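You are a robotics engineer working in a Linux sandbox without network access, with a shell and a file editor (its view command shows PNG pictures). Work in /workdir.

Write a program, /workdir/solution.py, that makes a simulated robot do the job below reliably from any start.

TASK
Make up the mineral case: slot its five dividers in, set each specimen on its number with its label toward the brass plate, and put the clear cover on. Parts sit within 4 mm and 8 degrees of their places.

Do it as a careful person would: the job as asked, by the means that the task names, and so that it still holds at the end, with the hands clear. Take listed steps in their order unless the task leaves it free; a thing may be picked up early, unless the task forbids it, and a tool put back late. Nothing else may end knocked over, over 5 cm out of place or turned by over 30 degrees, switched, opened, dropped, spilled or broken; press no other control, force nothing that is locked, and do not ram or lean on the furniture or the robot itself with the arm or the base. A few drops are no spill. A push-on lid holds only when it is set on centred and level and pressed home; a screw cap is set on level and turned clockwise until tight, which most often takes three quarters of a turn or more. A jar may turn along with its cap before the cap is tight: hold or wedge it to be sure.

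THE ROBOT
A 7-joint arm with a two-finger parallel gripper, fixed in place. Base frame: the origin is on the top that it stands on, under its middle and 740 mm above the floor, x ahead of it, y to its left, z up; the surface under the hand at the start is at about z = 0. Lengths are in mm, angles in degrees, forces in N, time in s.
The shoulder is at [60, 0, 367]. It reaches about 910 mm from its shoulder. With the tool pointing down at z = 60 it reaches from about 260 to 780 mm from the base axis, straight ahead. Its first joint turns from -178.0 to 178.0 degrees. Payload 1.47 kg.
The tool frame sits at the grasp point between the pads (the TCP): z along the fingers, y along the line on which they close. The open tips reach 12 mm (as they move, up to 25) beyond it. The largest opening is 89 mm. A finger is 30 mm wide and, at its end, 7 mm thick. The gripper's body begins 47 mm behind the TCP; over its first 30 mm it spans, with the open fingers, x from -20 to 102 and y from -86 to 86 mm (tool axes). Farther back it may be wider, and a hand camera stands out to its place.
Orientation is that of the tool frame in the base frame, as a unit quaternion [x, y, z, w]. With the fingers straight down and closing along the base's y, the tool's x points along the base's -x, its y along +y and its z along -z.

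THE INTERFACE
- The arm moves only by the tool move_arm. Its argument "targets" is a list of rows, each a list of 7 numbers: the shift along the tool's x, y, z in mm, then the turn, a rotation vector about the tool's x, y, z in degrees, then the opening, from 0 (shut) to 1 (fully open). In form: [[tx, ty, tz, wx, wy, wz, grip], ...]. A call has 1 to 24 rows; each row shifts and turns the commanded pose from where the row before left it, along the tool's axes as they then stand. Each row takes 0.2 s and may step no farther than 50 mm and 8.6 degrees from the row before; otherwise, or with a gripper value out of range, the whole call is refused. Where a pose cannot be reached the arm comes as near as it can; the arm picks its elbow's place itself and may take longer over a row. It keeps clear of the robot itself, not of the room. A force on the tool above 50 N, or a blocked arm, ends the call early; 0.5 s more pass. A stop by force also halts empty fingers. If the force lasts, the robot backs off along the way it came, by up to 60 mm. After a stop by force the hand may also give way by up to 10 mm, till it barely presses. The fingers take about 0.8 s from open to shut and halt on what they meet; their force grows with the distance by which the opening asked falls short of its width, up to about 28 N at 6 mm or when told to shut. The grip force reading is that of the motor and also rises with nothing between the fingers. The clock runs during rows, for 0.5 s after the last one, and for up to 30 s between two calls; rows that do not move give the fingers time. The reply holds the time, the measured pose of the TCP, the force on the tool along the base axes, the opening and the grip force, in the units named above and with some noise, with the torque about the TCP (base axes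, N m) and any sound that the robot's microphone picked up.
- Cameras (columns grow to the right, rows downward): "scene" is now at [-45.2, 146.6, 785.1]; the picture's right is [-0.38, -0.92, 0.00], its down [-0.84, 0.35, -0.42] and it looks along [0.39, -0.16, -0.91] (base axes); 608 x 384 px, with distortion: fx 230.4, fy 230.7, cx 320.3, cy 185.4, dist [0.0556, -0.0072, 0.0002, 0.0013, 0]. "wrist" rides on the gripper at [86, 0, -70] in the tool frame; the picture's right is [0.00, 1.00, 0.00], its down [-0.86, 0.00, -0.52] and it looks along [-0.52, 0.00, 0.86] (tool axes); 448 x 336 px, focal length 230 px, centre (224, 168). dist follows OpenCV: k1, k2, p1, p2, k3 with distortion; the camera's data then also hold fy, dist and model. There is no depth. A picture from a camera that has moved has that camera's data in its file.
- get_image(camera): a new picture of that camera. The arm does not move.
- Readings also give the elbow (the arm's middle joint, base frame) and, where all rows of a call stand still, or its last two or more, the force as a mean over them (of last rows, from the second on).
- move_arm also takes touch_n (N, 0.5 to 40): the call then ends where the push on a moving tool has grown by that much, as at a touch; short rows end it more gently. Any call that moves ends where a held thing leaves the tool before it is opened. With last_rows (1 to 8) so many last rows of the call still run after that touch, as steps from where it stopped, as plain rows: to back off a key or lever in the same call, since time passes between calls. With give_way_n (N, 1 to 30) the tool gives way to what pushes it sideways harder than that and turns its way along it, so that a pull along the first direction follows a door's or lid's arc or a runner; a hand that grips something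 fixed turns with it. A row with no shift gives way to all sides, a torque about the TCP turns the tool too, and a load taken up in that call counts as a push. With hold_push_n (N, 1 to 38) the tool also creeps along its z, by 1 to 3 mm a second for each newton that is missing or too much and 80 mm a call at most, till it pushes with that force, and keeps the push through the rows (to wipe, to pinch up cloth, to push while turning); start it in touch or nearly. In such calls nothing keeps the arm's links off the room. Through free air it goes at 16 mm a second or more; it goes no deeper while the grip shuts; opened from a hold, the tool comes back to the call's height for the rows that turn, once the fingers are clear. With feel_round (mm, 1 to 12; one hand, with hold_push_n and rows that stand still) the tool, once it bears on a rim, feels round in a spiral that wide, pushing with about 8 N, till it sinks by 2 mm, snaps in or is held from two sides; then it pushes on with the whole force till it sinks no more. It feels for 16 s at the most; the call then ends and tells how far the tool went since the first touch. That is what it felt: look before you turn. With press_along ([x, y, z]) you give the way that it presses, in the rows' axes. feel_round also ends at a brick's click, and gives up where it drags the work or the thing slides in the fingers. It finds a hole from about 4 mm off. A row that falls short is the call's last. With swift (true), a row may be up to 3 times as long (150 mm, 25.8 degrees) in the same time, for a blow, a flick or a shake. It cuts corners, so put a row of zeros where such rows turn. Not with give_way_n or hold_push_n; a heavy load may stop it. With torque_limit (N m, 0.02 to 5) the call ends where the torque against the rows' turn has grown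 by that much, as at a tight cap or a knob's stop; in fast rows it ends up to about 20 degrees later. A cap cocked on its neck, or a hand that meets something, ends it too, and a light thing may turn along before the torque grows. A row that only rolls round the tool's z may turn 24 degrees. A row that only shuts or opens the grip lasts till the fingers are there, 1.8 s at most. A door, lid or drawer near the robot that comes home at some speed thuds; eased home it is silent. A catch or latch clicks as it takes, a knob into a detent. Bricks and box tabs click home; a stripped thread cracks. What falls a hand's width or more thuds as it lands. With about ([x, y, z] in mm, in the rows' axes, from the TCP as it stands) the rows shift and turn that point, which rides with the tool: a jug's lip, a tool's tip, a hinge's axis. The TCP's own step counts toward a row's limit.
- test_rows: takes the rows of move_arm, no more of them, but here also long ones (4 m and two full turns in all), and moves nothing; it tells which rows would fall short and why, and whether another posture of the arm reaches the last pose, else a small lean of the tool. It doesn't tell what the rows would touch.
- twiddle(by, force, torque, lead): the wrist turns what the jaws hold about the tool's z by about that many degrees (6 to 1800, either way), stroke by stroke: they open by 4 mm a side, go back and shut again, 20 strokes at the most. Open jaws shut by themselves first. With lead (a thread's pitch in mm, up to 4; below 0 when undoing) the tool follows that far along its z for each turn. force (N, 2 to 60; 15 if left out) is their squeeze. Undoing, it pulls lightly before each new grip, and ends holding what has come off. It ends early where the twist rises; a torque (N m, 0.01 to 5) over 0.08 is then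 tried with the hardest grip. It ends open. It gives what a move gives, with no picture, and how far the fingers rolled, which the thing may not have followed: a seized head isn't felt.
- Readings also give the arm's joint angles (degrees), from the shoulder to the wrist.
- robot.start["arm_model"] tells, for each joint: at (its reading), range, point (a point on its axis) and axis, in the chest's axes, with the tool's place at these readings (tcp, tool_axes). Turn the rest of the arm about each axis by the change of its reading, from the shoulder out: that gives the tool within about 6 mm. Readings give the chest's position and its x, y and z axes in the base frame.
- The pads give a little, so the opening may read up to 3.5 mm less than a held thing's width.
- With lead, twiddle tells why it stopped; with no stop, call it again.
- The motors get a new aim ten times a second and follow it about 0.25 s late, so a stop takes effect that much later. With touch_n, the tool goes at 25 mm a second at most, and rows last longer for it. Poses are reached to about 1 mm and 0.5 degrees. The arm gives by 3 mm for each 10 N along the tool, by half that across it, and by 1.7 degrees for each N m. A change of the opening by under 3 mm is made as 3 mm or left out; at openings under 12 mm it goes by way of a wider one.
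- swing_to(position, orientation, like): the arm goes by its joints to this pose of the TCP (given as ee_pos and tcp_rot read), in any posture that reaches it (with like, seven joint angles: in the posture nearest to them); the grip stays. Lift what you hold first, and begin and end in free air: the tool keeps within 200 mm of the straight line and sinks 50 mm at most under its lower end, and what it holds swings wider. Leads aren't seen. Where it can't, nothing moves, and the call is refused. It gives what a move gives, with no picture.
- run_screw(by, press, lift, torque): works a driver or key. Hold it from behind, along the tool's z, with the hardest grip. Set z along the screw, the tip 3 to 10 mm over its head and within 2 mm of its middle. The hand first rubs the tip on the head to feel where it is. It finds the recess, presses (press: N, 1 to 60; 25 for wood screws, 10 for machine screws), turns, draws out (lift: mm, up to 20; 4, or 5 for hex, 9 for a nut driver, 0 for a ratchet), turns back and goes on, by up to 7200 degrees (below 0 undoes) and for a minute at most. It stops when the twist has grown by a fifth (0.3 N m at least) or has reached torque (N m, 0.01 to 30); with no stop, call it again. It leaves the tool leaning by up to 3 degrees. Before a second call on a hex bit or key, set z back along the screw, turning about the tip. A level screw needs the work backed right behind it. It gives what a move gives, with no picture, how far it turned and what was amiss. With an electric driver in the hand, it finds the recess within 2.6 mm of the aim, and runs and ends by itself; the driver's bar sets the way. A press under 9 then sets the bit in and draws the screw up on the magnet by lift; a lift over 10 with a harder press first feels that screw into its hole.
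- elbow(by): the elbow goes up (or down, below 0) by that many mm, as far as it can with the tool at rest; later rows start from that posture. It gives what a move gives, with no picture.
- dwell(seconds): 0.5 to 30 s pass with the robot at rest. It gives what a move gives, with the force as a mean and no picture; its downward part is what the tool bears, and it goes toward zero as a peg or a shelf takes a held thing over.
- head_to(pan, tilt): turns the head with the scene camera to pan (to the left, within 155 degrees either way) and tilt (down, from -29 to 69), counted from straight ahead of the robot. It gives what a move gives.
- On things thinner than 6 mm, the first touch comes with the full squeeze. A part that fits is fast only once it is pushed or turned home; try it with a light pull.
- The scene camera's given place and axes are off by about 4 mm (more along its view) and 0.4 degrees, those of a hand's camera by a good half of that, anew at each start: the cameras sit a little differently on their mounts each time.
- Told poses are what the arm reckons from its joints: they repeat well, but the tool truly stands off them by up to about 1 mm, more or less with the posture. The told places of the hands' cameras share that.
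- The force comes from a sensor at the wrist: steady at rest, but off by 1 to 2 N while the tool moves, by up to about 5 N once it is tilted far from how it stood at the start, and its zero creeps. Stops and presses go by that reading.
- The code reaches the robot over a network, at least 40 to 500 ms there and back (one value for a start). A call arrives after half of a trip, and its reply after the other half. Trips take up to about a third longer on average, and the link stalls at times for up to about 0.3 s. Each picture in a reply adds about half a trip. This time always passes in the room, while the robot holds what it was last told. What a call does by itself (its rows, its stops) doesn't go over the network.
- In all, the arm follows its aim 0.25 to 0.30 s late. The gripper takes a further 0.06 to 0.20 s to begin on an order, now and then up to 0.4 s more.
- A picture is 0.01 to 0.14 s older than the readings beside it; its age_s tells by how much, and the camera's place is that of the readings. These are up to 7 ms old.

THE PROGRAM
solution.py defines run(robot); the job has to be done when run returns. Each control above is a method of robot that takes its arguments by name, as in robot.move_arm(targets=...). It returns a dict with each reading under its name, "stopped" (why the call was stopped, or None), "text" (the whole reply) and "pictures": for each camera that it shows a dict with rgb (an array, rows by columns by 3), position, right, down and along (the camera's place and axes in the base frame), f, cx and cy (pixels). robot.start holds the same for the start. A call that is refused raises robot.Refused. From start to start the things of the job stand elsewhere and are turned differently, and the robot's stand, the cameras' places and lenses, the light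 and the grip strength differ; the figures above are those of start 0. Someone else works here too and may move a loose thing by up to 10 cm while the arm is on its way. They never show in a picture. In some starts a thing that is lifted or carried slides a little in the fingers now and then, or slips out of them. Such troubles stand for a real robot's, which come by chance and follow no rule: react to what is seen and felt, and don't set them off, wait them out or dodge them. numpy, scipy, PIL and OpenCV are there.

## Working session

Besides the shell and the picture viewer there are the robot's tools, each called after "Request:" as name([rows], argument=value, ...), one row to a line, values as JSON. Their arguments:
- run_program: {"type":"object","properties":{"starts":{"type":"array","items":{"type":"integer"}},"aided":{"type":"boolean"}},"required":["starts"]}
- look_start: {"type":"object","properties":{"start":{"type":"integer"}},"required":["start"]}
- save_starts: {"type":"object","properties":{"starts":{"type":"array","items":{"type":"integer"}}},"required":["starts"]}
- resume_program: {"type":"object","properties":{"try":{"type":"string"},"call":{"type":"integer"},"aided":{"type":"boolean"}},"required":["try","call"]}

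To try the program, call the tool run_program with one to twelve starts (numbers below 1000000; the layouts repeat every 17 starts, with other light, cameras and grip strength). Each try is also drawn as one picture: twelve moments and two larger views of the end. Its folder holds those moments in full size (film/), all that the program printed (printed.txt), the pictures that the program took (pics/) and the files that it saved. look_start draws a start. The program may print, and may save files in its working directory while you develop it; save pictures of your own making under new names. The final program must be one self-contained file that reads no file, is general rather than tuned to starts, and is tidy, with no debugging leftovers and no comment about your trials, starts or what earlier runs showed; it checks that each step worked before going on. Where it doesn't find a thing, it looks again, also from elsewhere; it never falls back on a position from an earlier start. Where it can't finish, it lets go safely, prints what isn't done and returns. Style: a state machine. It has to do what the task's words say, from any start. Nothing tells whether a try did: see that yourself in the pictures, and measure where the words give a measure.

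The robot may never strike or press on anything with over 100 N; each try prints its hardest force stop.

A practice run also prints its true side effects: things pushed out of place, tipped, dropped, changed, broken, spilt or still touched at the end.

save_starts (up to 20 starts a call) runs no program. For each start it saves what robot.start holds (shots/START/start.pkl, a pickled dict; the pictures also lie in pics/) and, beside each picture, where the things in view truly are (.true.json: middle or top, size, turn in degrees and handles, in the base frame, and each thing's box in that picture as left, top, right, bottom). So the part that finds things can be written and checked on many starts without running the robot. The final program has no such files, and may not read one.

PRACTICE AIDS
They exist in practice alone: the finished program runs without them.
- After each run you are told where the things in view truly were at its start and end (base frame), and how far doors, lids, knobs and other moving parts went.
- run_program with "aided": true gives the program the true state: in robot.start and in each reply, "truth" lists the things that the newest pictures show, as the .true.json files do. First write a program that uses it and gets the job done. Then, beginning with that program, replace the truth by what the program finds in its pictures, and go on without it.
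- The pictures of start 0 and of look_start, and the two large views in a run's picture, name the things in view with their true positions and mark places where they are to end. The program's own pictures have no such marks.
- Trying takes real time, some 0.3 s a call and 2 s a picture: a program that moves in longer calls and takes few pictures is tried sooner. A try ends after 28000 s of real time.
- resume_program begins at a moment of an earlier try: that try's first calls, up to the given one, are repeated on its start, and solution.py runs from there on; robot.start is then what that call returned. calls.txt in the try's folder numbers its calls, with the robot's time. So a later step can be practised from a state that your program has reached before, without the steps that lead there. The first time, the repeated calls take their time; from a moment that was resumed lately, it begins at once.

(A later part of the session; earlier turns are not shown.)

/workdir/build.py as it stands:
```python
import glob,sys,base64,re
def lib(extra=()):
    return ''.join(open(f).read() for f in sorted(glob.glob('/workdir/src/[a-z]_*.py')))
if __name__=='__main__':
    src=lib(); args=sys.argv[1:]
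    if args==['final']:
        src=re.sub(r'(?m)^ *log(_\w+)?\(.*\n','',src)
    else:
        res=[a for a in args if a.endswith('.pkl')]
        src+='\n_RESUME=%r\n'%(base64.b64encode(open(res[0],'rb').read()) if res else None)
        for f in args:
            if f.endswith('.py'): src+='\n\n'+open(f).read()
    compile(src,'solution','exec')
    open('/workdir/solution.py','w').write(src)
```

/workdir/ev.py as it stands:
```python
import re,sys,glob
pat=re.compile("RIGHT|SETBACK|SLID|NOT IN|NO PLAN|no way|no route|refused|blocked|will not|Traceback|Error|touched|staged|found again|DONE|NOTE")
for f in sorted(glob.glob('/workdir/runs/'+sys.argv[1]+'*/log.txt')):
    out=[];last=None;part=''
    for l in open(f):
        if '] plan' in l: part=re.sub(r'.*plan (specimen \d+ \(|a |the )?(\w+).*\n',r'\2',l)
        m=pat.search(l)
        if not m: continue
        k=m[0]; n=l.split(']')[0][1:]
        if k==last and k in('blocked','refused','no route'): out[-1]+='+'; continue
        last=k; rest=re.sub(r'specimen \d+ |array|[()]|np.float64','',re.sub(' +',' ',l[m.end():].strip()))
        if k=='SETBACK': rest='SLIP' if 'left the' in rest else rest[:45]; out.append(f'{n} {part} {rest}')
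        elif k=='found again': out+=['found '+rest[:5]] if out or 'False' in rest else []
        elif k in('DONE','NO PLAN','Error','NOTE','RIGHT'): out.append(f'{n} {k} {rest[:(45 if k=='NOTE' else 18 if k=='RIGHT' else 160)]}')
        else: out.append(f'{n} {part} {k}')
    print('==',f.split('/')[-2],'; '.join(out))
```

Request:
run_program(starts=[221,226,214,204,209,205,216,217,139,201,123,131], aided=true)

```text
start 221: the program ran to its end; ended at 1100 s after 640 calls; force stops 0; side effects: none; picture: runs/046_start221/film.png
truly, at the start (base frame, mm): mineral case middle [224.0, 26.0, 9.0], turned -93.0 degrees; short divider middle [413.0, 94.0, 9.0], turned 0.0 degrees; short divider middle [408.0, 66.0, 9.0], turned -2.0 degrees; short divider middle [414.0, -2.0, 9.0], turned -8.0 degrees; short divider middle [406.0, -115.0, 9.0], turned -3.0 degrees; long divider middle [335.0, 4.0, 9.0], turned -90.0 degrees; gypsum specimen middle [320.0, 374.0, 18.0], turned 73.0 degrees; fluorite specimen middle [81.0, 297.0, 17.0], turned -156.0 degrees; apatite specimen middle [360.0, 178.0, 18.0], turned 149.0 degrees; feldspar specimen middle [385.0, -179.0, 18.0], turned 42.0 degrees; quartz specimen middle [168.0, 440.0, 19.0], turned -51.0 degrees; topaz specimen middle [296.0, 300.0, 19.0], turned -89.0 degrees; corundum specimen middle [403.0, 405.0, 18.0], turned 73.0 degrees; diamond specimen middle [493.0, 291.0, 17.0], turned -119.0 degrees; case cover middle [371.0, -326.0, 33.0], turned -2.0 degrees; mineral leaflet middle [578.0, 35.0, 129.0], turned -89.0 degrees
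truly, at the end (base frame, mm): mineral case middle [224.0, 26.0, 9.0], turned -93.0 degrees; short divider middle [234.0, 98.0, 15.0], turned 177.0 degrees; short divider middle [232.0, 50.0, 15.0], turned -3.0 degrees; short divider middle [229.0, 2.0, 15.0], turned -3.0 degrees; short divider middle [226.0, -46.0, 15.0], turned -3.0 degrees; long divider middle [230.0, 26.0, 15.0], turned -93.0 degrees; talc specimen middle [260.0, 120.0, 24.0], turned -93.0 degrees; gypsum specimen middle [257.0, 72.0, 24.0], turned -94.0 degrees; calcite specimen middle [254.0, 25.0, 23.0], turned -93.0 degrees; fluorite specimen middle [252.0, -24.0, 23.0], turned -93.0 degrees; apatite specimen middle [249.0, -71.0, 24.0], turned -93.0 degrees; feldspar specimen middle [211.0, 124.0, 24.0], turned -93.0 degrees; quartz specimen middle [210.0, 76.0, 25.0], turned -93.0 degrees; topaz specimen middle [206.0, 27.0, 25.0], turned -93.0 degrees; corundum specimen middle [204.0, -21.0, 24.0], turned -92.0 degrees; diamond specimen middle [201.0, -69.0, 23.0], turned -92.0 degrees
Setback: specimen 3 (calcite) is not in its seat
Setback with specimen 3 (calcite): the held thing left the tool; the commanded pose is now the measured one
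The case is made up.

start 226: the program ran to its end; ended at 901 s after 606 calls; force stops 0; side effects: none; picture: runs/046_start226/film.png
truly, at the start (base frame, mm): mineral case middle [321.0, -166.0, 8.0], turned -45.0 degrees; short divider middle [433.0, 33.0, 8.0], turned 31.0 degrees; short divider middle [464.0, -18.0, 8.0], turned 31.0 degrees; short divider middle [495.0, -69.0, 8.0], turned 31.0 degrees; short divider middle [527.0, -120.0, 8.0], turned 31.0 degrees; long divider middle [413.0, -84.0, 8.0], turned -59.0 degrees; talc specimen middle [496.0, -501.0, 17.0], turned 147.0 degrees; gypsum specimen middle [214.0, 24.0, 17.0], turned 83.0 degrees; calcite specimen middle [575.0, -191.0, 16.0], turned -18.0 degrees; fluorite specimen middle [381.0, 258.0, 16.0], turned 44.0 degrees; apatite specimen middle [400.0, 65.0, 17.0], turned 128.0 degrees; feldspar specimen middle [377.0, -502.0, 17.0], turned 96.0 degrees; quartz specimen middle [363.0, 156.0, 18.0], turned -60.0 degrees; topaz specimen middle [157.0, -40.0, 18.0], turned -154.0 degrees; corundum specimen middle [297.0, 56.0, 17.0], turned -136.0 degrees; diamond specimen middle [183.0, 107.0, 16.0], turned 80.0 degrees
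truly, at the end (base frame, mm): mineral case middle [321.0, -166.0, 8.0], turned -45.0 degrees; short divider middle [376.0, -213.0, 14.0], turned 45.0 degrees; short divider middle [275.0, -112.0, 14.0], turned 45.0 degrees; short divider middle [309.0, -145.0, 14.0], turned 45.0 degrees; short divider middle [342.0, -179.0, 14.0], turned 45.0 degrees; long divider middle [325.0, -162.0, 14.0], turned -45.0 degrees; talc specimen middle [274.0, -78.0, 23.0], turned -45.0 degrees; gypsum specimen middle [309.0, -112.0, 23.0], turned -45.0 degrees; calcite specimen middle [343.0, -146.0, 22.0], turned -45.0 degrees; fluorite specimen middle [375.0, -178.0, 22.0], turned -45.0 degrees; apatite specimen middle [409.0, -212.0, 23.0], turned -45.0 degrees; feldspar specimen middle [241.0, -111.0, 23.0], turned -45.0 degrees; quartz specimen middle [275.0, -146.0, 24.0], turned -45.0 degrees; topaz specimen middle [309.0, -179.0, 24.0], turned -45.0 degrees; corundum specimen middle [342.0, -213.0, 23.0], turned -46.0 degrees; diamond specimen middle [377.0, -246.0, 22.0], turned -45.0 degrees
Setback with specimen 2 (gypsum): the held thing left the tool; the commanded pose is now the measured one
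Setback with specimen 2 (gypsum): the fingers have not shut on it
Setback with specimen 2 (gypsum): the held thing left the tool; the commanded pose is now the measured one
Setback with specimen 8 (topaz): it does not stand where it was put
Setback with specimen 4 (fluorite): the held thing left the tool; the commanded pose is now the measured one
The case is made up.

start 214: the program ran to its end; ended at 630 s after 447 calls; force stops 0; side effects: none; picture: runs/046_start214/film.png
truly, at the start (base frame, mm): mineral case middle [334.0, 63.0, 4.0], turned -138.0 degrees; short divider middle [550.0, -34.0, 3.0], turned -43.0 degrees; short divider middle [510.0, -77.0, 3.0], turned -43.0 degrees; short divider middle [470.0, -122.0, 3.0], turned -43.0 degrees; short divider middle [430.0, -165.0, 3.0], turned -43.0 degrees; long divider middle [396.0, -41.0, 3.0], turned -132.0 degrees; talc specimen middle [247.0, -127.0, 12.0], turned 52.0 degrees; gypsum specimen middle [641.0, 266.0, 12.0], turned -129.0 degrees; fluorite specimen middle [449.0, 301.0, 11.0], turned 37.0 degrees; apatite specimen middle [548.0, 103.0, 12.0], turned 5.0 degrees; feldspar specimen middle [165.0, -47.0, 12.0], turned 133.0 degrees; quartz specimen middle [516.0, 369.0, 13.0], turned 146.0 degrees; topaz specimen middle [620.0, 36.0, 13.0], turned 19.0 degrees; corundum specimen middle [568.0, 192.0, 12.0], turned 136.0 degrees; diamond specimen middle [751.0, 192.0, 11.0], turned -157.0 degrees; case cover middle [269.0, -322.0, 27.0], turned -117.0 degrees
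truly, at the end (base frame, mm): mineral case middle [334.0, 63.0, 4.0], turned -137.0 degrees; short divider middle [355.0, 75.0, 9.0], turned -48.0 degrees; short divider middle [320.0, 42.0, 9.0], turned -48.0 degrees; short divider middle [285.0, 10.0, 9.0], turned -47.0 degrees; short divider middle [390.0, 106.0, 9.0], turned -48.0 degrees; long divider middle [337.0, 59.0, 9.0], turned -138.0 degrees; talc specimen middle [424.0, 105.0, 18.0], turned -137.0 degrees; gypsum specimen middle [389.0, 74.0, 18.0], turned -138.0 degrees; calcite specimen middle [354.0, 41.0, 17.0], turned -138.0 degrees; fluorite specimen middle [320.0, 9.0, 17.0], turned -137.0 degrees; apatite specimen middle [284.0, -23.0, 18.0], turned -138.0 degrees; feldspar specimen middle [392.0, 139.0, 18.0], turned -138.0 degrees; quartz specimen middle [356.0, 108.0, 19.0], turned -138.0 degrees; topaz specimen middle [322.0, 76.0, 19.0], turned -138.0 degrees; corundum specimen middle [287.0, 44.0, 18.0], turned -138.0 degrees; diamond specimen middle [252.0, 13.0, 17.0], turned -136.0 degrees
The case is made up.

start 204: the program ran to its end; ended at 1148 s after 603 calls; force stops 0; side effects: none; picture: runs/046_start204/film.png
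truly, at the start (base frame, mm): mineral case middle [224.0, 26.0, 9.0], turned -93.0 degrees; short divider middle [413.0, 94.0, 9.0], turned 0.0 degrees; short divider middle [408.0, 66.0, 9.0], turned -2.0 degrees; short divider middle [414.0, -2.0, 9.0], turned -8.0 degrees; short divider middle [406.0, -115.0, 9.0], turned -3.0 degrees; long divider middle [335.0, 4.0, 9.0], turned -90.0 degrees; gypsum specimen middle [320.0, 374.0, 18.0], turned 73.0 degrees; fluorite specimen middle [81.0, 297.0, 17.0], turned -156.0 degrees; apatite specimen middle [360.0, 178.0, 18.0], turned 149.0 degrees; feldspar specimen middle [385.0, -179.0, 18.0], turned 42.0 degrees; quartz specimen middle [168.0, 440.0, 19.0], turned -51.0 degrees; topaz specimen middle [296.0, 300.0, 19.0], turned -89.0 degrees; corundum specimen middle [403.0, 405.0, 18.0], turned 73.0 degrees; diamond specimen middle [493.0, 291.0, 17.0], turned -119.0 degrees; case cover middle [371.0, -326.0, 33.0], turned -2.0 degrees
truly, at the end (base frame, mm): mineral case middle [224.0, 27.0, 9.0], turned -93.0 degrees; short divider middle [231.0, 51.0, 15.0], turned -3.0 degrees; short divider middle [229.0, 3.0, 15.0], turned -3.0 degrees; short divider middle [226.0, -45.0, 15.0], turned -3.0 degrees; short divider middle [234.0, 99.0, 15.0], turned 177.0 degrees; long divider middle [230.0, 27.0, 15.0], turned -93.0 degrees; talc specimen middle [259.0, 121.0, 24.0], turned -93.0 degrees; gypsum specimen middle [257.0, 73.0, 24.0], turned -92.0 degrees; calcite specimen middle [254.0, 26.0, 23.0], turned -92.0 degrees; fluorite specimen middle [251.0, -22.0, 23.0], turned -93.0 degrees; apatite specimen middle [249.0, -70.0, 24.0], turned -94.0 degrees; feldspar specimen middle [211.0, 124.0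, 24.0], turned -93.0 degrees; quartz specimen middle [210.0, 76.0, 25.0], turned -93.0 degrees; topaz specimen middle [207.0, 27.0, 25.0], turned -93.0 degrees; corundum specimen middle [204.0, -21.0, 24.0], turned -92.0 degrees; diamond specimen middle [202.0, -68.0, 23.0], turned -92.0 degrees
Setback with specimen 10 (diamond): it sits askew between the fingers
Setback with specimen 10 (diamond): it sits askew between the fingers
Setback with specimen 2 (gypsum): the held thing left the tool; the commanded pose is now the measured one
Setback with the cover: it is gone
The case is made up.

start 209: the program ran to its end; ended at 684 s after 467 calls; force stops 0; side effects: none; picture: runs/046_start209/film.png
truly, at the start (base frame, mm): mineral case middle [321.0, -166.0, 8.0], turned -45.0 degrees; short divider middle [433.0, 33.0, 8.0], turned 31.0 degrees; short divider middle [464.0, -18.0, 8.0], turned 31.0 degrees; short divider middle [495.0, -69.0, 8.0], turned 31.0 degrees; short divider middle [527.0, -120.0, 8.0], turned 31.0 degrees; long divider middle [413.0, -84.0, 8.0], turned -59.0 degrees; talc specimen middle [496.0, -501.0, 17.0], turned 147.0 degrees; gypsum specimen middle [214.0, 24.0, 17.0], turned 83.0 degrees; calcite specimen middle [575.0, -191.0, 16.0], turned -18.0 degrees; fluorite specimen middle [381.0, 258.0, 16.0], turned 44.0 degrees; apatite specimen middle [400.0, 65.0, 17.0], turned 128.0 degrees; feldspar specimen middle [377.0, -502.0, 17.0], turned 96.0 degrees; quartz specimen middle [363.0, 156.0, 18.0], turned -60.0 degrees; topaz specimen middle [157.0, -40.0, 18.0], turned -154.0 degrees; corundum specimen middle [297.0, 56.0, 17.0], turned -136.0 degrees; diamond specimen middle [183.0, 107.0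, 16.0], turned 80.0 degrees
truly, at the end (base frame, mm): mineral case middle [322.0, -167.0, 8.0], turned -45.0 degrees; short divider middle [377.0, -213.0, 14.0], turned 45.0 degrees; short divider middle [276.0, -112.0, 14.0], turned 45.0 degrees; short divider middle [310.0, -146.0, 14.0], turned 45.0 degrees; short divider middle [343.0, -180.0, 14.0], turned 45.0 degrees; long divider middle [327.0, -163.0, 14.0], turned -45.0 degrees; talc specimen middle [277.0, -78.0, 23.0], turned -45.0 degrees; gypsum specimen middle [310.0, -112.0, 23.0], turned -45.0 degrees; calcite specimen middle [344.0, -147.0, 22.0], turned -45.0 degrees; fluorite specimen middle [377.0, -179.0, 22.0], turned -46.0 degrees; apatite specimen middle [410.0, -213.0, 23.0], turned -45.0 degrees; feldspar specimen middle [244.0, -113.0, 23.0], turned -46.0 degrees; quartz specimen middle [277.0, -146.0, 24.0], turned -45.0 degrees; topaz specimen middle [309.0, -180.0, 24.0], turned -45.0 degrees; corundum specimen middle [343.0, -214.0, 23.0], turned -45.0 degrees; diamond specimen middle [379.0, -247.0, 22.0], turned -45.0 degrees
Setback with specimen 8 (topaz): it does not stand where it was put
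The case is made up.

start 205: the program ran to its end; ended at 1037 s after 599 calls; force stops 0; side effects: none; picture: runs/046_start205/film.png
truly, at the start (base frame, mm): mineral case middle [257.0, -208.0, 2.0], turned -89.0 degrees; short divider middle [420.0, -83.0, 2.0], turned -15.0 degrees; short divider middle [432.0, -183.0, 2.0], turned 1.0 degrees; short divider middle [424.0, -261.0, 2.0], turned -2.0 degrees; short divider middle [435.0, -303.0, 2.0], turned 1.0 degrees; long divider middle [355.0, -215.0, 2.0], turned -89.0 degrees; talc specimen middle [168.0, -421.0, 11.0], turned -14.0 degrees; gypsum specimen middle [371.0, 131.0, 11.0], turned 92.0 degrees; calcite specimen middle [173.0, -570.0, 10.0], turned -110.0 degrees; fluorite specimen middle [341.0, 322.0, 10.0], turned 69.0 degrees; apatite specimen middle [200.0, 17.0, 11.0], turned 176.0 degrees; feldspar specimen middle [393.0, -376.0, 11.0], turned 83.0 degrees; quartz specimen middle [382.0, 25.0, 12.0], turned 62.0 degrees; topaz specimen middle [416.0, 238.0, 12.0], turned 140.0 degrees; corundum specimen middle [300.0, 1.0, 11.0], turned -78.0 degrees; diamond specimen middle [517.0, 71.0, 9.0], turned -5.0 degrees
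truly, at the end (base frame, mm): mineral case middle [257.0, -207.0, 2.0], turned -89.0 degrees; short divider middle [261.0, -135.0, 8.0], turned 1.0 degrees; short divider middle [262.0, -183.0, 8.0], turned 1.0 degrees; short divider middle [264.0, -231.0, 8.0], turned 1.0 degrees; short divider middle [265.0, -279.0, 8.0], turned 1.0 degrees; long divider middle [263.0, -207.0, 8.0], turned -89.0 degrees; talc specimen middle [285.0, -111.0, 17.0], turned -90.0 degrees; gypsum specimen middle [286.0, -159.0, 17.0], turned -89.0 degrees; calcite specimen middle [287.0, -207.0, 16.0], turned -89.0 degrees; fluorite specimen middle [288.0, -253.0, 16.0], turned -88.0 degrees; apatite specimen middle [290.0, -301.0, 17.0], turned -89.0 degrees; feldspar specimen middle [237.0, -112.0, 17.0], turned -88.0 degrees; quartz specimen middle [239.0, -160.0, 18.0], turned -89.0 degrees; topaz specimen middle [240.0, -208.0, 18.0], turned -89.0 degrees; corundum specimen middle [241.0, -256.0, 17.0], turned -89.0 degrees; diamond specimen middle [242.0, -304.0, 15.0], turned -89.0 degrees
Setback with a short divider: stopped in row 5: the held thing left the tool; the commanded pose is now the measured one
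Setback with the cover: it is not between the fingers
The case is made up.

start 216: the program ran to its end; ended at 848 s after 584 calls; force stops 0; side effects: none; picture: runs/046_start216/film.png
truly, at the start (base frame, mm): mineral case middle [197.0, 220.0, 9.0], turned -82.0 degrees; short divider middle [389.0, 324.0, 8.0], turned 6.0 degrees; short divider middle [386.0, 283.0, 8.0], turned -3.0 degrees; short divider middle [401.0, 228.0, 8.0], turned 6.0 degrees; short divider middle [357.0, 112.0, 8.0], turned -12.0 degrees; long divider middle [302.0, 299.0, 8.0], turned -85.0 degrees; talc specimen middle [409.0, 56.0, 18.0], turned -49.0 degrees; gypsum specimen middle [139.0, 618.0, 18.0], turned 25.0 degrees; calcite specimen middle [324.0, 48.0, 16.0], turned 97.0 degrees; fluorite specimen middle [311.0, 693.0, 16.0], turned 60.0 degrees; apatite specimen middle [203.0, 428.0, 18.0], turned 46.0 degrees; feldspar specimen middle [182.0, -127.0, 18.0], turned -165.0 degrees; quartz specimen middle [41.0, 622.0, 19.0], turned -68.0 degrees; topaz specimen middle [402.0, 593.0, 18.0], turned -147.0 degrees; corundum specimen middle [370.0, 464.0, 17.0], turned -57.0 degrees; diamond specimen middle [288.0, 773.0, 16.0], turned 62.0 degrees
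truly, at the end (base frame, mm): mineral case middle [197.0, 220.0, 9.0], turned -82.0 degrees; short divider middle [193.0, 292.0, 14.0], turned 8.0 degrees; short divider middle [200.0, 245.0, 14.0], turned 8.0 degrees; short divider middle [214.0, 150.0, 14.0], turned -172.0 degrees; short divider middle [207.0, 197.0, 14.0], turned 8.0 degrees; long divider middle [203.0, 221.0, 14.0], turned -82.0 degrees; talc specimen middle [213.0, 319.0, 24.0], turned -82.0 degrees; gypsum specimen middle [221.0, 272.0, 24.0], turned -81.0 degrees; calcite specimen middle [228.0, 224.0, 22.0], turned -82.0 degrees; fluorite specimen middle [234.0, 177.0, 22.0], turned -82.0 degrees; apatite specimen middle [241.0, 130.0, 24.0], turned -81.0 degrees; feldspar specimen middle [165.0, 313.0, 24.0], turned -83.0 degrees; quartz specimen middle [172.0, 265.0, 25.0], turned -82.0 degrees; topaz specimen middle [180.0, 217.0, 24.0], turned -82.0 degrees; corundum specimen middle [185.0, 171.0, 23.0], turned -82.0 degrees; diamond specimen middle [194.0, 124.0, 22.0], turned -82.0 degrees
Setback with a short divider: stopped in row 5: the held thing left the tool; the commanded pose is now the measured one
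Setback with a short divider: stopped in row 5: the held thing left the tool; the commanded pose is now the measured one
Setback with a long divider: the held thing left the tool; the commanded pose is now the measured one
Setback with specimen 8 (topaz): the held thing left the tool; the commanded pose is now the measured one
Setback with specimen 4 (fluorite): stopped in row 6: the held thing left the tool; the commanded pose is now the measured one
The case is made up.

start 217: the program ran to its end; ended at 824 s after 554 calls; force stops 0; side effects: none; picture: runs/046_start217/film.png
truly, at the start (base frame, mm): mineral case middle [297.0, -159.0, 3.0], turned -53.0 degrees; short divider middle [322.0, 57.0, 2.0], turned 19.0 degrees; short divider middle [439.0, 42.0, 2.0], turned 65.0 degrees; short divider middle [470.0, -53.0, 2.0], turned 44.0 degrees; short divider middle [538.0, -171.0, 2.0], turned 30.0 degrees; long divider middle [396.0, -100.0, 2.0], turned -59.0 degrees; talc specimen middle [366.0, -346.0, 12.0], turned 21.0 degrees; gypsum specimen middle [305.0, 344.0, 12.0], turned 165.0 degrees; calcite specimen middle [545.0, -450.0, 10.0], turned 51.0 degrees; fluorite specimen middle [212.0, 256.0, 10.0], turned -94.0 degrees; apatite specimen middle [164.0, -9.0, 12.0], turned -69.0 degrees; feldspar specimen middle [427.0, -438.0, 12.0], turned 47.0 degrees; quartz specimen middle [406.0, 102.0, 13.0], turned -144.0 degrees; topaz specimen middle [332.0, 203.0, 12.0], turned 95.0 degrees; corundum specimen middle [456.0, 187.0, 11.0], turned 156.0 degrees; diamond specimen middle [136.0, 331.0, 10.0], turned -14.0 degrees
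truly, at the end (base frame, mm): mineral case middle [297.0, -159.0, 3.0], turned -53.0 degrees; short divider middle [259.0, -97.0, 8.0], turned 37.0 degrees; short divider middle [345.0, -213.0, 8.0], turned 37.0 degrees; short divider middle [288.0, -136.0, 8.0], turned 37.0 degrees; short divider middle [316.0, -174.0, 8.0], turned 37.0 degrees; long divider middle [302.0, -155.0, 8.0], turned 127.0 degrees; talc specimen middle [265.0, -64.0, 18.0], turned -53.0 degrees; gypsum specimen middle [292.0, -103.0, 18.0], turned -53.0 degrees; calcite specimen middle [320.0, -142.0, 16.0], turned -54.0 degrees; fluorite specimen middle [350.0, -179.0, 16.0], turned -53.0 degrees; apatite specimen middle [379.0, -218.0, 18.0], turned -53.0 degrees; feldspar specimen middle [225.0, -92.0, 18.0], turned -54.0 degrees; quartz specimen middle [255.0, -131.0, 19.0], turned -54.0 degrees; topaz specimen middle [284.0, -170.0, 18.0], turned -53.0 degrees; corundum specimen middle [311.0, -208.0, 17.0], turned -52.0 degrees; diamond specimen middle [340.0, -246.0, 16.0], turned -52.0 degrees
Setback with a short divider: stopped in row 6: the held thing left the tool; the commanded pose is now the measured one
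Setback with a long divider: stopped in row 6: the held thing left the tool; the commanded pose is now the measured one
Setback with specimen 6 (feldspar): it is gone
The case is made up.

start 139: the program ran to its end; ended at 643 s after 439 calls; force stops 0; side effects: none; picture: runs/046_start139/film.png
truly, at the start (base frame, mm): mineral case middle [267.0, 138.0, 3.0], turned -101.0 degrees; short divider middle [433.0, 280.0, 3.0], turned -42.0 degrees; short divider middle [445.0, 91.0, 3.0], turned -14.0 degrees; short divider middle [481.0, 157.0, 3.0], turned -26.0 degrees; short divider middle [425.0, -63.0, 3.0], turned -13.0 degrees; long divider middle [367.0, 111.0, 3.0], turned -102.0 degrees; talc specimen middle [323.0, -94.0, 12.0], turned 119.0 degrees; gypsum specimen middle [507.0, 583.0, 12.0], turned 155.0 degrees; fluorite specimen middle [543.0, 292.0, 10.0], turned 113.0 degrees; apatite specimen middle [271.0, 384.0, 12.0], turned -4.0 degrees; feldspar specimen middle [249.0, -57.0, 12.0], turned -116.0 degrees; quartz specimen middle [165.0, 349.0, 13.0], turned -11.0 degrees; topaz specimen middle [349.0, 457.0, 12.0], turned 95.0 degrees; corundum specimen middle [522.0, 217.0, 11.0], turned 19.0 degrees; diamond specimen middle [492.0, 429.0, 10.0], turned 105.0 degrees; case cover middle [369.0, -297.0, 26.0], turned -113.0 degrees
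truly, at the end (base frame, mm): mineral case middle [267.0, 138.0, 3.0], turned -101.0 degrees; short divider middle [278.0, 160.0, 8.0], turned -11.0 degrees; short divider middle [258.0, 67.0, 8.0], turned -11.0 degrees; short divider middle [268.0, 113.0, 8.0], turned -11.0 degrees; short divider middle [287.0, 208.0, 8.0], turned -11.0 degrees; long divider middle [273.0, 137.0, 8.0], turned -101.0 degrees; talc specimen middle [315.0, 227.0, 18.0], turned -102.0 degrees; gypsum specimen middle [306.0, 180.0, 18.0], turned -101.0 degrees; calcite specimen middle [296.0, 133.0, 16.0], turned -101.0 degrees; fluorite specimen middle [286.0, 86.0, 16.0], turned -102.0 degrees; apatite specimen middle [277.0, 39.0, 18.0], turned -102.0 degrees; feldspar specimen middle [269.0, 235.0, 18.0], turned -101.0 degrees; quartz specimen middle [259.0, 189.0, 19.0], turned -101.0 degrees; topaz specimen middle [249.0, 141.0, 18.0], turned -102.0 degrees; corundum specimen middle [240.0, 95.0, 17.0], turned -101.0 degrees; diamond specimen middle [230.0, 49.0, 16.0], turned -100.0 degrees
The case is made up.

start 201: the program ran to its end; ended at 646 s after 450 calls; force stops 0; side effects: none; picture: runs/046_start201/film.png
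truly, at the start (base frame, mm): mineral case middle [211.0, -139.0, 8.0], turned -122.0 degrees; short divider middle [349.0, -11.0, 7.0], turned -23.0 degrees; short divider middle [342.0, -244.0, 7.0], turned -37.0 degrees; short divider middle [356.0, -203.0, 7.0], turned -7.0 degrees; short divider middle [311.0, -300.0, 7.0], turned -27.0 degrees; long divider middle [277.0, -213.0, 7.0], turned -120.0 degrees; talc specimen middle [92.0, -389.0, 17.0], turned 12.0 degrees; gypsum specimen middle [584.0, 180.0, 17.0], turned -128.0 degrees; calcite specimen middle [-106.0, -389.0, 15.0], turned -95.0 degrees; fluorite specimen middle [356.0, 217.0, 15.0], turned -59.0 degrees; apatite specimen middle [450.0, 51.0, 17.0], turned 112.0 degrees; feldspar specimen middle [248.0, -381.0, 17.0], turned 101.0 degrees; quartz specimen middle [289.0, 75.0, 18.0], turned -129.0 degrees; topaz specimen middle [598.0, 4.0, 17.0], turned 4.0 degrees; corundum specimen middle [426.0, -123.0, 16.0], turned -131.0 degrees; diamond specimen middle [454.0, 195.0, 15.0], turned -57.0 degrees
truly, at the end (base frame, mm): mineral case middle [211.0, -138.0, 8.0], turned -122.0 degrees; short divider middle [229.0, -121.0, 13.0], turned -32.0 degrees; short divider middle [254.0, -81.0, 13.0], turned 148.0 degrees; short divider middle [203.0, -162.0, 13.0], turned -32.0 degrees; short divider middle [177.0, -203.0, 13.0], turned -32.0 degrees; long divider middle [216.0, -141.0, 13.0], turned -122.0 degrees; talc specimen middle [288.0, -74.0, 23.0], turned -123.0 degrees; gypsum specimen middle [262.0, -115.0, 23.0], turned -122.0 degrees; calcite specimen middle [237.0, -155.0, 21.0], turned -122.0 degrees; fluorite specimen middle [210.0, -195.0, 21.0], turned -122.0 degrees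; apatite specimen middle [185.0, -235.0, 23.0], turned -122.0 degrees; feldspar specimen middle [248.0, -47.0, 23.0], turned -123.0 degrees; quartz specimen middle [222.0, -88.0, 24.0], turned -122.0 degrees; topaz specimen middle [197.0, -129.0, 23.0], turned -122.0 degrees; corundum specimen middle [170.0, -170.0, 22.0], turned -122.0 degrees; diamond specimen middle [145.0, -210.0, 21.0], turned -122.0 degrees
The case is made up.

start 123: the program ran to its end; ended at 662 s after 426 calls; force stops 0; side effects: none; picture: runs/046_start123/film.png
truly, at the start (base frame, mm): mineral case middle [274.0, -149.0, 1.0], turned 176.0 degrees; short divider middle [466.0, -301.0, 1.0], turned -96.0 degrees; short divider middle [321.0, -372.0, 1.0], turned -95.0 degrees; short divider middle [288.0, -371.0, 1.0], turned -82.0 degrees; short divider middle [228.0, -371.0, 1.0], turned -82.0 degrees; long divider middle [307.0, -289.0, 1.0], turned -172.0 degrees; talc specimen middle [44.0, -184.0, 10.0], turned 30.0 degrees; gypsum specimen middle [455.0, -52.0, 10.0], turned 120.0 degrees; calcite specimen middle [-28.0, -260.0, 9.0], turned 58.0 degrees; fluorite specimen middle [633.0, -391.0, 9.0], turned -78.0 degrees; apatite specimen middle [513.0, 24.0, 10.0], turned -169.0 degrees; feldspar specimen middle [-187.0, -204.0, 10.0], turned 165.0 degrees; quartz specimen middle [713.0, -445.0, 11.0], turned 5.0 degrees; topaz specimen middle [530.0, -182.0, 11.0], turned -56.0 degrees; corundum specimen middle [547.0, -351.0, 10.0], turned -28.0 degrees; diamond specimen middle [737.0, -230.0, 9.0], turned -95.0 degrees
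truly, at the end (base frame, mm): mineral case middle [274.0, -149.0, 1.0], turned 176.0 degrees; short divider middle [346.0, -159.0, 7.0], turned -94.0 degrees; short divider middle [298.0, -156.0, 7.0], turned -93.0 degrees; short divider middle [250.0, -153.0, 7.0], turned -94.0 degrees; short divider middle [202.0, -151.0, 7.0], turned 86.0 degrees; long divider middle [274.0, -155.0, 7.0], turned 177.0 degrees; talc specimen middle [369.0, -186.0, 16.0], turned 177.0 degrees; gypsum specimen middle [320.0, -182.0, 16.0], turned 176.0 degrees; calcite specimen middle [273.0, -179.0, 15.0], turned 176.0 degrees; fluorite specimen middle [223.0, -176.0, 15.0], turned 176.0 degrees; apatite specimen middle [176.0, -173.0, 16.0], turned 178.0 degrees; feldspar specimen middle [371.0, -137.0, 16.0], turned 176.0 degrees; quartz specimen middle [323.0, -133.0, 17.0], turned 177.0 degrees; topaz specimen middle [275.0, -131.0, 17.0], turned 176.0 degrees; corundum specimen middle [227.0, -129.0, 16.0], turned 176.0 degrees; diamond specimen middle [179.0, -125.0, 15.0], turned 176.0 degrees
The case is made up.

start 131: the program ran to its end; ended at 897 s after 514 calls; force stops 0; side effects: none; picture: runs/046_start131/film.png
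truly, at the start (base frame, mm): mineral case middle [197.0, 220.0, 9.0], turned -82.0 degrees; short divider middle [389.0, 324.0, 8.0], turned 6.0 degrees; short divider middle [386.0, 283.0, 8.0], turned -3.0 degrees; short divider middle [401.0, 228.0, 8.0], turned 6.0 degrees; short divider middle [357.0, 112.0, 8.0], turned -12.0 degrees; long divider middle [302.0, 299.0, 8.0], turned -85.0 degrees; talc specimen middle [409.0, 56.0, 18.0], turned -49.0 degrees; gypsum specimen middle [139.0, 618.0, 18.0], turned 25.0 degrees; calcite specimen middle [324.0, 48.0, 16.0], turned 97.0 degrees; fluorite specimen middle [311.0, 693.0, 16.0], turned 60.0 degrees; apatite specimen middle [203.0, 428.0, 18.0], turned 46.0 degrees; feldspar specimen middle [182.0, -127.0, 18.0], turned -165.0 degrees; quartz specimen middle [41.0, 622.0, 19.0], turned -68.0 degrees; topaz specimen middle [402.0, 593.0, 18.0], turned -147.0 degrees; corundum specimen middle [370.0, 464.0, 17.0], turned -57.0 degrees; diamond specimen middle [288.0, 773.0, 16.0], turned 62.0 degrees
truly, at the end (base frame, mm): mineral case middle [197.0, 220.0, 9.0], turned -82.0 degrees; short divider middle [193.0, 293.0, 14.0], turned 8.0 degrees; short divider middle [200.0, 245.0, 14.0], turned 8.0 degrees; short divider middle [214.0, 150.0, 14.0], turned 8.0 degrees; short divider middle [207.0, 198.0, 14.0], turned 8.0 degrees; long divider middle [204.0, 222.0, 14.0], turned -82.0 degrees; talc specimen middle [214.0, 319.0, 24.0], turned -82.0 degrees; gypsum specimen middle [221.0, 271.0, 24.0], turned -82.0 degrees; calcite specimen middle [228.0, 225.0, 22.0], turned -82.0 degrees; fluorite specimen middle [234.0, 177.0, 22.0], turned -82.0 degrees; apatite specimen middle [241.0,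 129.0, 24.0], turned -81.0 degrees; feldspar specimen middle [166.0, 313.0, 24.0], turned -83.0 degrees; quartz specimen middle [172.0, 266.0, 25.0], turned -82.0 degrees; topaz specimen middle [180.0, 218.0, 24.0], turned -82.0 degrees; corundum specimen middle [187.0, 171.0, 23.0], turned -82.0 degrees; diamond specimen middle [195.0, 122.0, 22.0], turned -82.0 degrees
Setback with specimen 4 (fluorite): the held thing left the tool; the commanded pose is now the measured one
Setback with specimen 4 (fluorite): stopped in row 5: the held thing left the tool; the commanded pose is now the measured one
The case is made up.
```

```bash
cd /workdir && python3 ev.py 046 2>&1 | tail -80
```

```text
== 046_start123 426 DONE ['the cover unseen']
== 046_start131 246 diamond staged; 281 quartz blocked; 320 fluorite SLIP; 337 NOTE stray fluorite 1.15 [294.4, 248.4, -1.5], 1, ; 348 fluorite SLIP; 365 NOTE stray fluorite 1.12 [298.5, 251.1, -1.3], 0, ; 514 DONE ['gypsum', [0.5, 3.4, 0.7, -0.0, 0.0, 0.0], 'diamond', [-1.1, 2.8, 1.2, -0.0, 0.0, 0.0], 'talc', [0.8, 3.0, 0.7, -0.0, 0.0, 0.0], 'the cover unseen']
== 046_start139 144 short blocked; 439 DONE ['the cover unseen']
== 046_start201 125 short blocked+++++; 450 DONE ['the cover unseen']
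== 046_start204 143 short blocked++; 219 diamond staged; 226 diamond it sits askew between the fingers [389.8 270.; 243 NOTE stray diamond 1.37 [380.3, 275.9, 0.3], 1, [ ; 253 diamond it sits askew between the fingers [389.9 271.; 270 NOTE stray diamond 1.33 [378.1, 274.9, 0.3], 0, [ ; 292 diamond staged; 303 diamond refused+; 385 feldspar SLID; 421 fluorite SLID; 422 fluorite refused++; 466 gypsum SLIP; 483 NOTE stray gypsum 1.32 [320.9, 216.7, -0.1], 1, [ ; 540 cover it is gone [ 361.6 -346.8 127. ]; 556 NOTE stray the cover 1.22 [ 454.8, -373.2, 0.5], 0; 579 cover blocked; 598 DONE ['the cover unseen']
== 046_start205 145 short blocked; 163 short SLIP; 180 NOTE stray a short divider 0.99 [ 435.4, -303.2, -; 228 long blocked+++; 513 cover it is not between the fingers [ 491.4 -523.6 ; 530 NOTE stray the cover 0.58 [ 271.4, -208. , -7.9], ; 548 NOTE stray the cover 0.76 [ 566.7, -522.9, -6.5], ; 565 NOTE stray the cover 0.94 [ 566.9, -523.5, -6.8], ; 599 DONE ['quartz', [-2.4, 1.5, 0.7, 0.9, 0.0, 0.0], 'feldspar', [-2.0, 1.8, 0.7, -0.1, 0.0, 0.0], 'talc', [-1.7, 2.5, 0.7, 1.9, 0.0, 0.0], 'the cover unseen']
== 046_start209 254 gypsum staged; 295 topaz staged; 295 topaz it does not stand where it was put [ 296.6 -3; 311 NOTE stray topaz 1.37 [ 288.2, -373.1, -0.4], 1, [; 467 DONE ['the cover unseen']
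== 046_start214 201 diamond refused+; 303 calcite SLID; 370 feldspar staged; 445 DONE ['the cover unseen']
== 046_start216 134 short SLIP; 151 NOTE stray a short divider 1.24 [389.1, 323.6, -0.; 164 short SLIP; 181 NOTE stray a short divider 1.22 [389.6, 324.3, -0.; 223 long SLIP; 240 NOTE stray a long divider 0.89 [264.4, 281.8, -0.4; 282 topaz SLIP; 300 NOTE stray topaz 1.20 [345.8, 523.9, -1. ], 4, [-0; 363 diamond staged; 429 fluorite SLIP; 446 NOTE stray fluorite 1.27 [304.6, 695.5, -0.1], 1, ; 584 DONE ['the cover unseen']
== 046_start217 98 short SLIP; 115 NOTE stray a short divider 1.15 [470.1, -52.4, -6.; 193 long SLIP; 210 NOTE stray a long divider 1.38 [400.6, -98.7, -5.5; 210 RIGHT 0.0, 0 0 18.00 90.; 221 NOTE tipped 2.90 [ 185.4 -302.7 233. ]; 248 NOTE stray a long divider 1.20 [ 233.1, -380.4, -6; 269 long blocked+; 296 feldspar it is gone [ 439.4 -418.4 93.3]; 313 NOTE stray feldspar 1.19 [ 354.5, -456.4, -6.3], 2; 350 quartz blocked; 554 DONE ['the cover unseen']
== 046_start221 170 long blocked; 207 diamond staged; 294 feldspar refused++; 359 calcite SLID; 363 calcite blocked++; 377 calcite SLID; 381 calcite blocked++++; 407 calcite SLID; 428 calcite NOT IN; 428 calcite calcite is not in its seat [295.6 1.7 103.3]; 444 NOTE stray calcite -0.15 False; 458 NOTE stray calcite -0.15 False; 472 NOTE stray calcite 1.03 [254.9, 38. , 17.4], 33, [; 472 RIGHT 0, 5.0 20 20.50 0.; 478 calcite refused; 479 calcite SLIP; 496 NOTE stray calcite 1.27 [431.5, 60.6, 21.5], 89, [; 496 RIGHT 0, 0 0 42.00 28.00; 526 NOTE stray calcite 1.20 [378.9, 272.5, 0.9], 2, [-; 538 calcite refused++; 614 cover blocked; 633 DONE ['the cover unseen']
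== 046_start226 167 long blocked; 254 gypsum SLIP; 271 NOTE stray gypsum 1.30 [335.4, 215.1, 0.4], 5, [ 0; 271 RIGHT 0, 5.0 0 14.50 0.0; 276 gypsum the fingers have not shut on it [334.2 215.6 ; 293 NOTE stray gypsum 1.31 [293.9, 244. , 0.8], 6, [-0; 293 RIGHT 0, 5.0 0 14.50 0.0; 321 NOTE stray gypsum 1.35 [307.1, 343.1, -0.7], 2, [-; 335 gypsum SLIP; 352 NOTE stray gypsum 1.26 [394.4, 119.5, -0.3], 2, [-; 396 topaz staged; 396 topaz it does not stand where it was put [ 296.7 -3; 412 NOTE stray topaz 1.33 [ 287.6, -369.9, -1. ], 1, [; 483 fluorite SLIP; 500 NOTE stray fluorite 1.23 [371.5, 272. , -0.3], 1, ; 606 DONE ['the cover unseen']
```

```bash
cd /workdir && diff -r src src_ctx9 && python3 build.py final && python3 lint.py; wc solution.py; grep -n "log\b\|log(\|open(\|pickle\|truth\|import " solution.py
```

```text
unused top ['run']
attrs never read ['lean']
unused in own_edges {'T'}
undefined top x
undefined top y
  2727  17821 142355 solution.py
7:from functools import lru_cache
9:import cv2
10:import numpy as np
11:from scipy import ndimage
12:from scipy.optimize import least_squares
13:from scipy.sparse.csgraph import dijkstra
14:from scipy.spatial.distance import cdist
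15:from scipy.spatial.transform import Rotation
485:        self.log = np.log(self.rgb + 6)
537:        return self.sample(self.log, uv), seen
748:# Each mineral's name, the colour of its crystal against the label's paper (log of red/green, green/blue and
1091:    red, green, blue = np.log((np.median(body.reshape(-1, 3), 0) + 4) / (np.percentile(label[seen], 80, axis=0) + 4))
1467:    smooth = cv2.GaussianBlur(np.log(picture.rgb + 25), (0, 0), 0.8)
1491:        for channel in (55 * picture.log.mean(2) - 70, 128 + 110 * (picture.log[..., 1] - picture.log[..., 2])):
1578:                merits.append(plain * (typical.mean() < np.median(picture.log) - 0.4))
```

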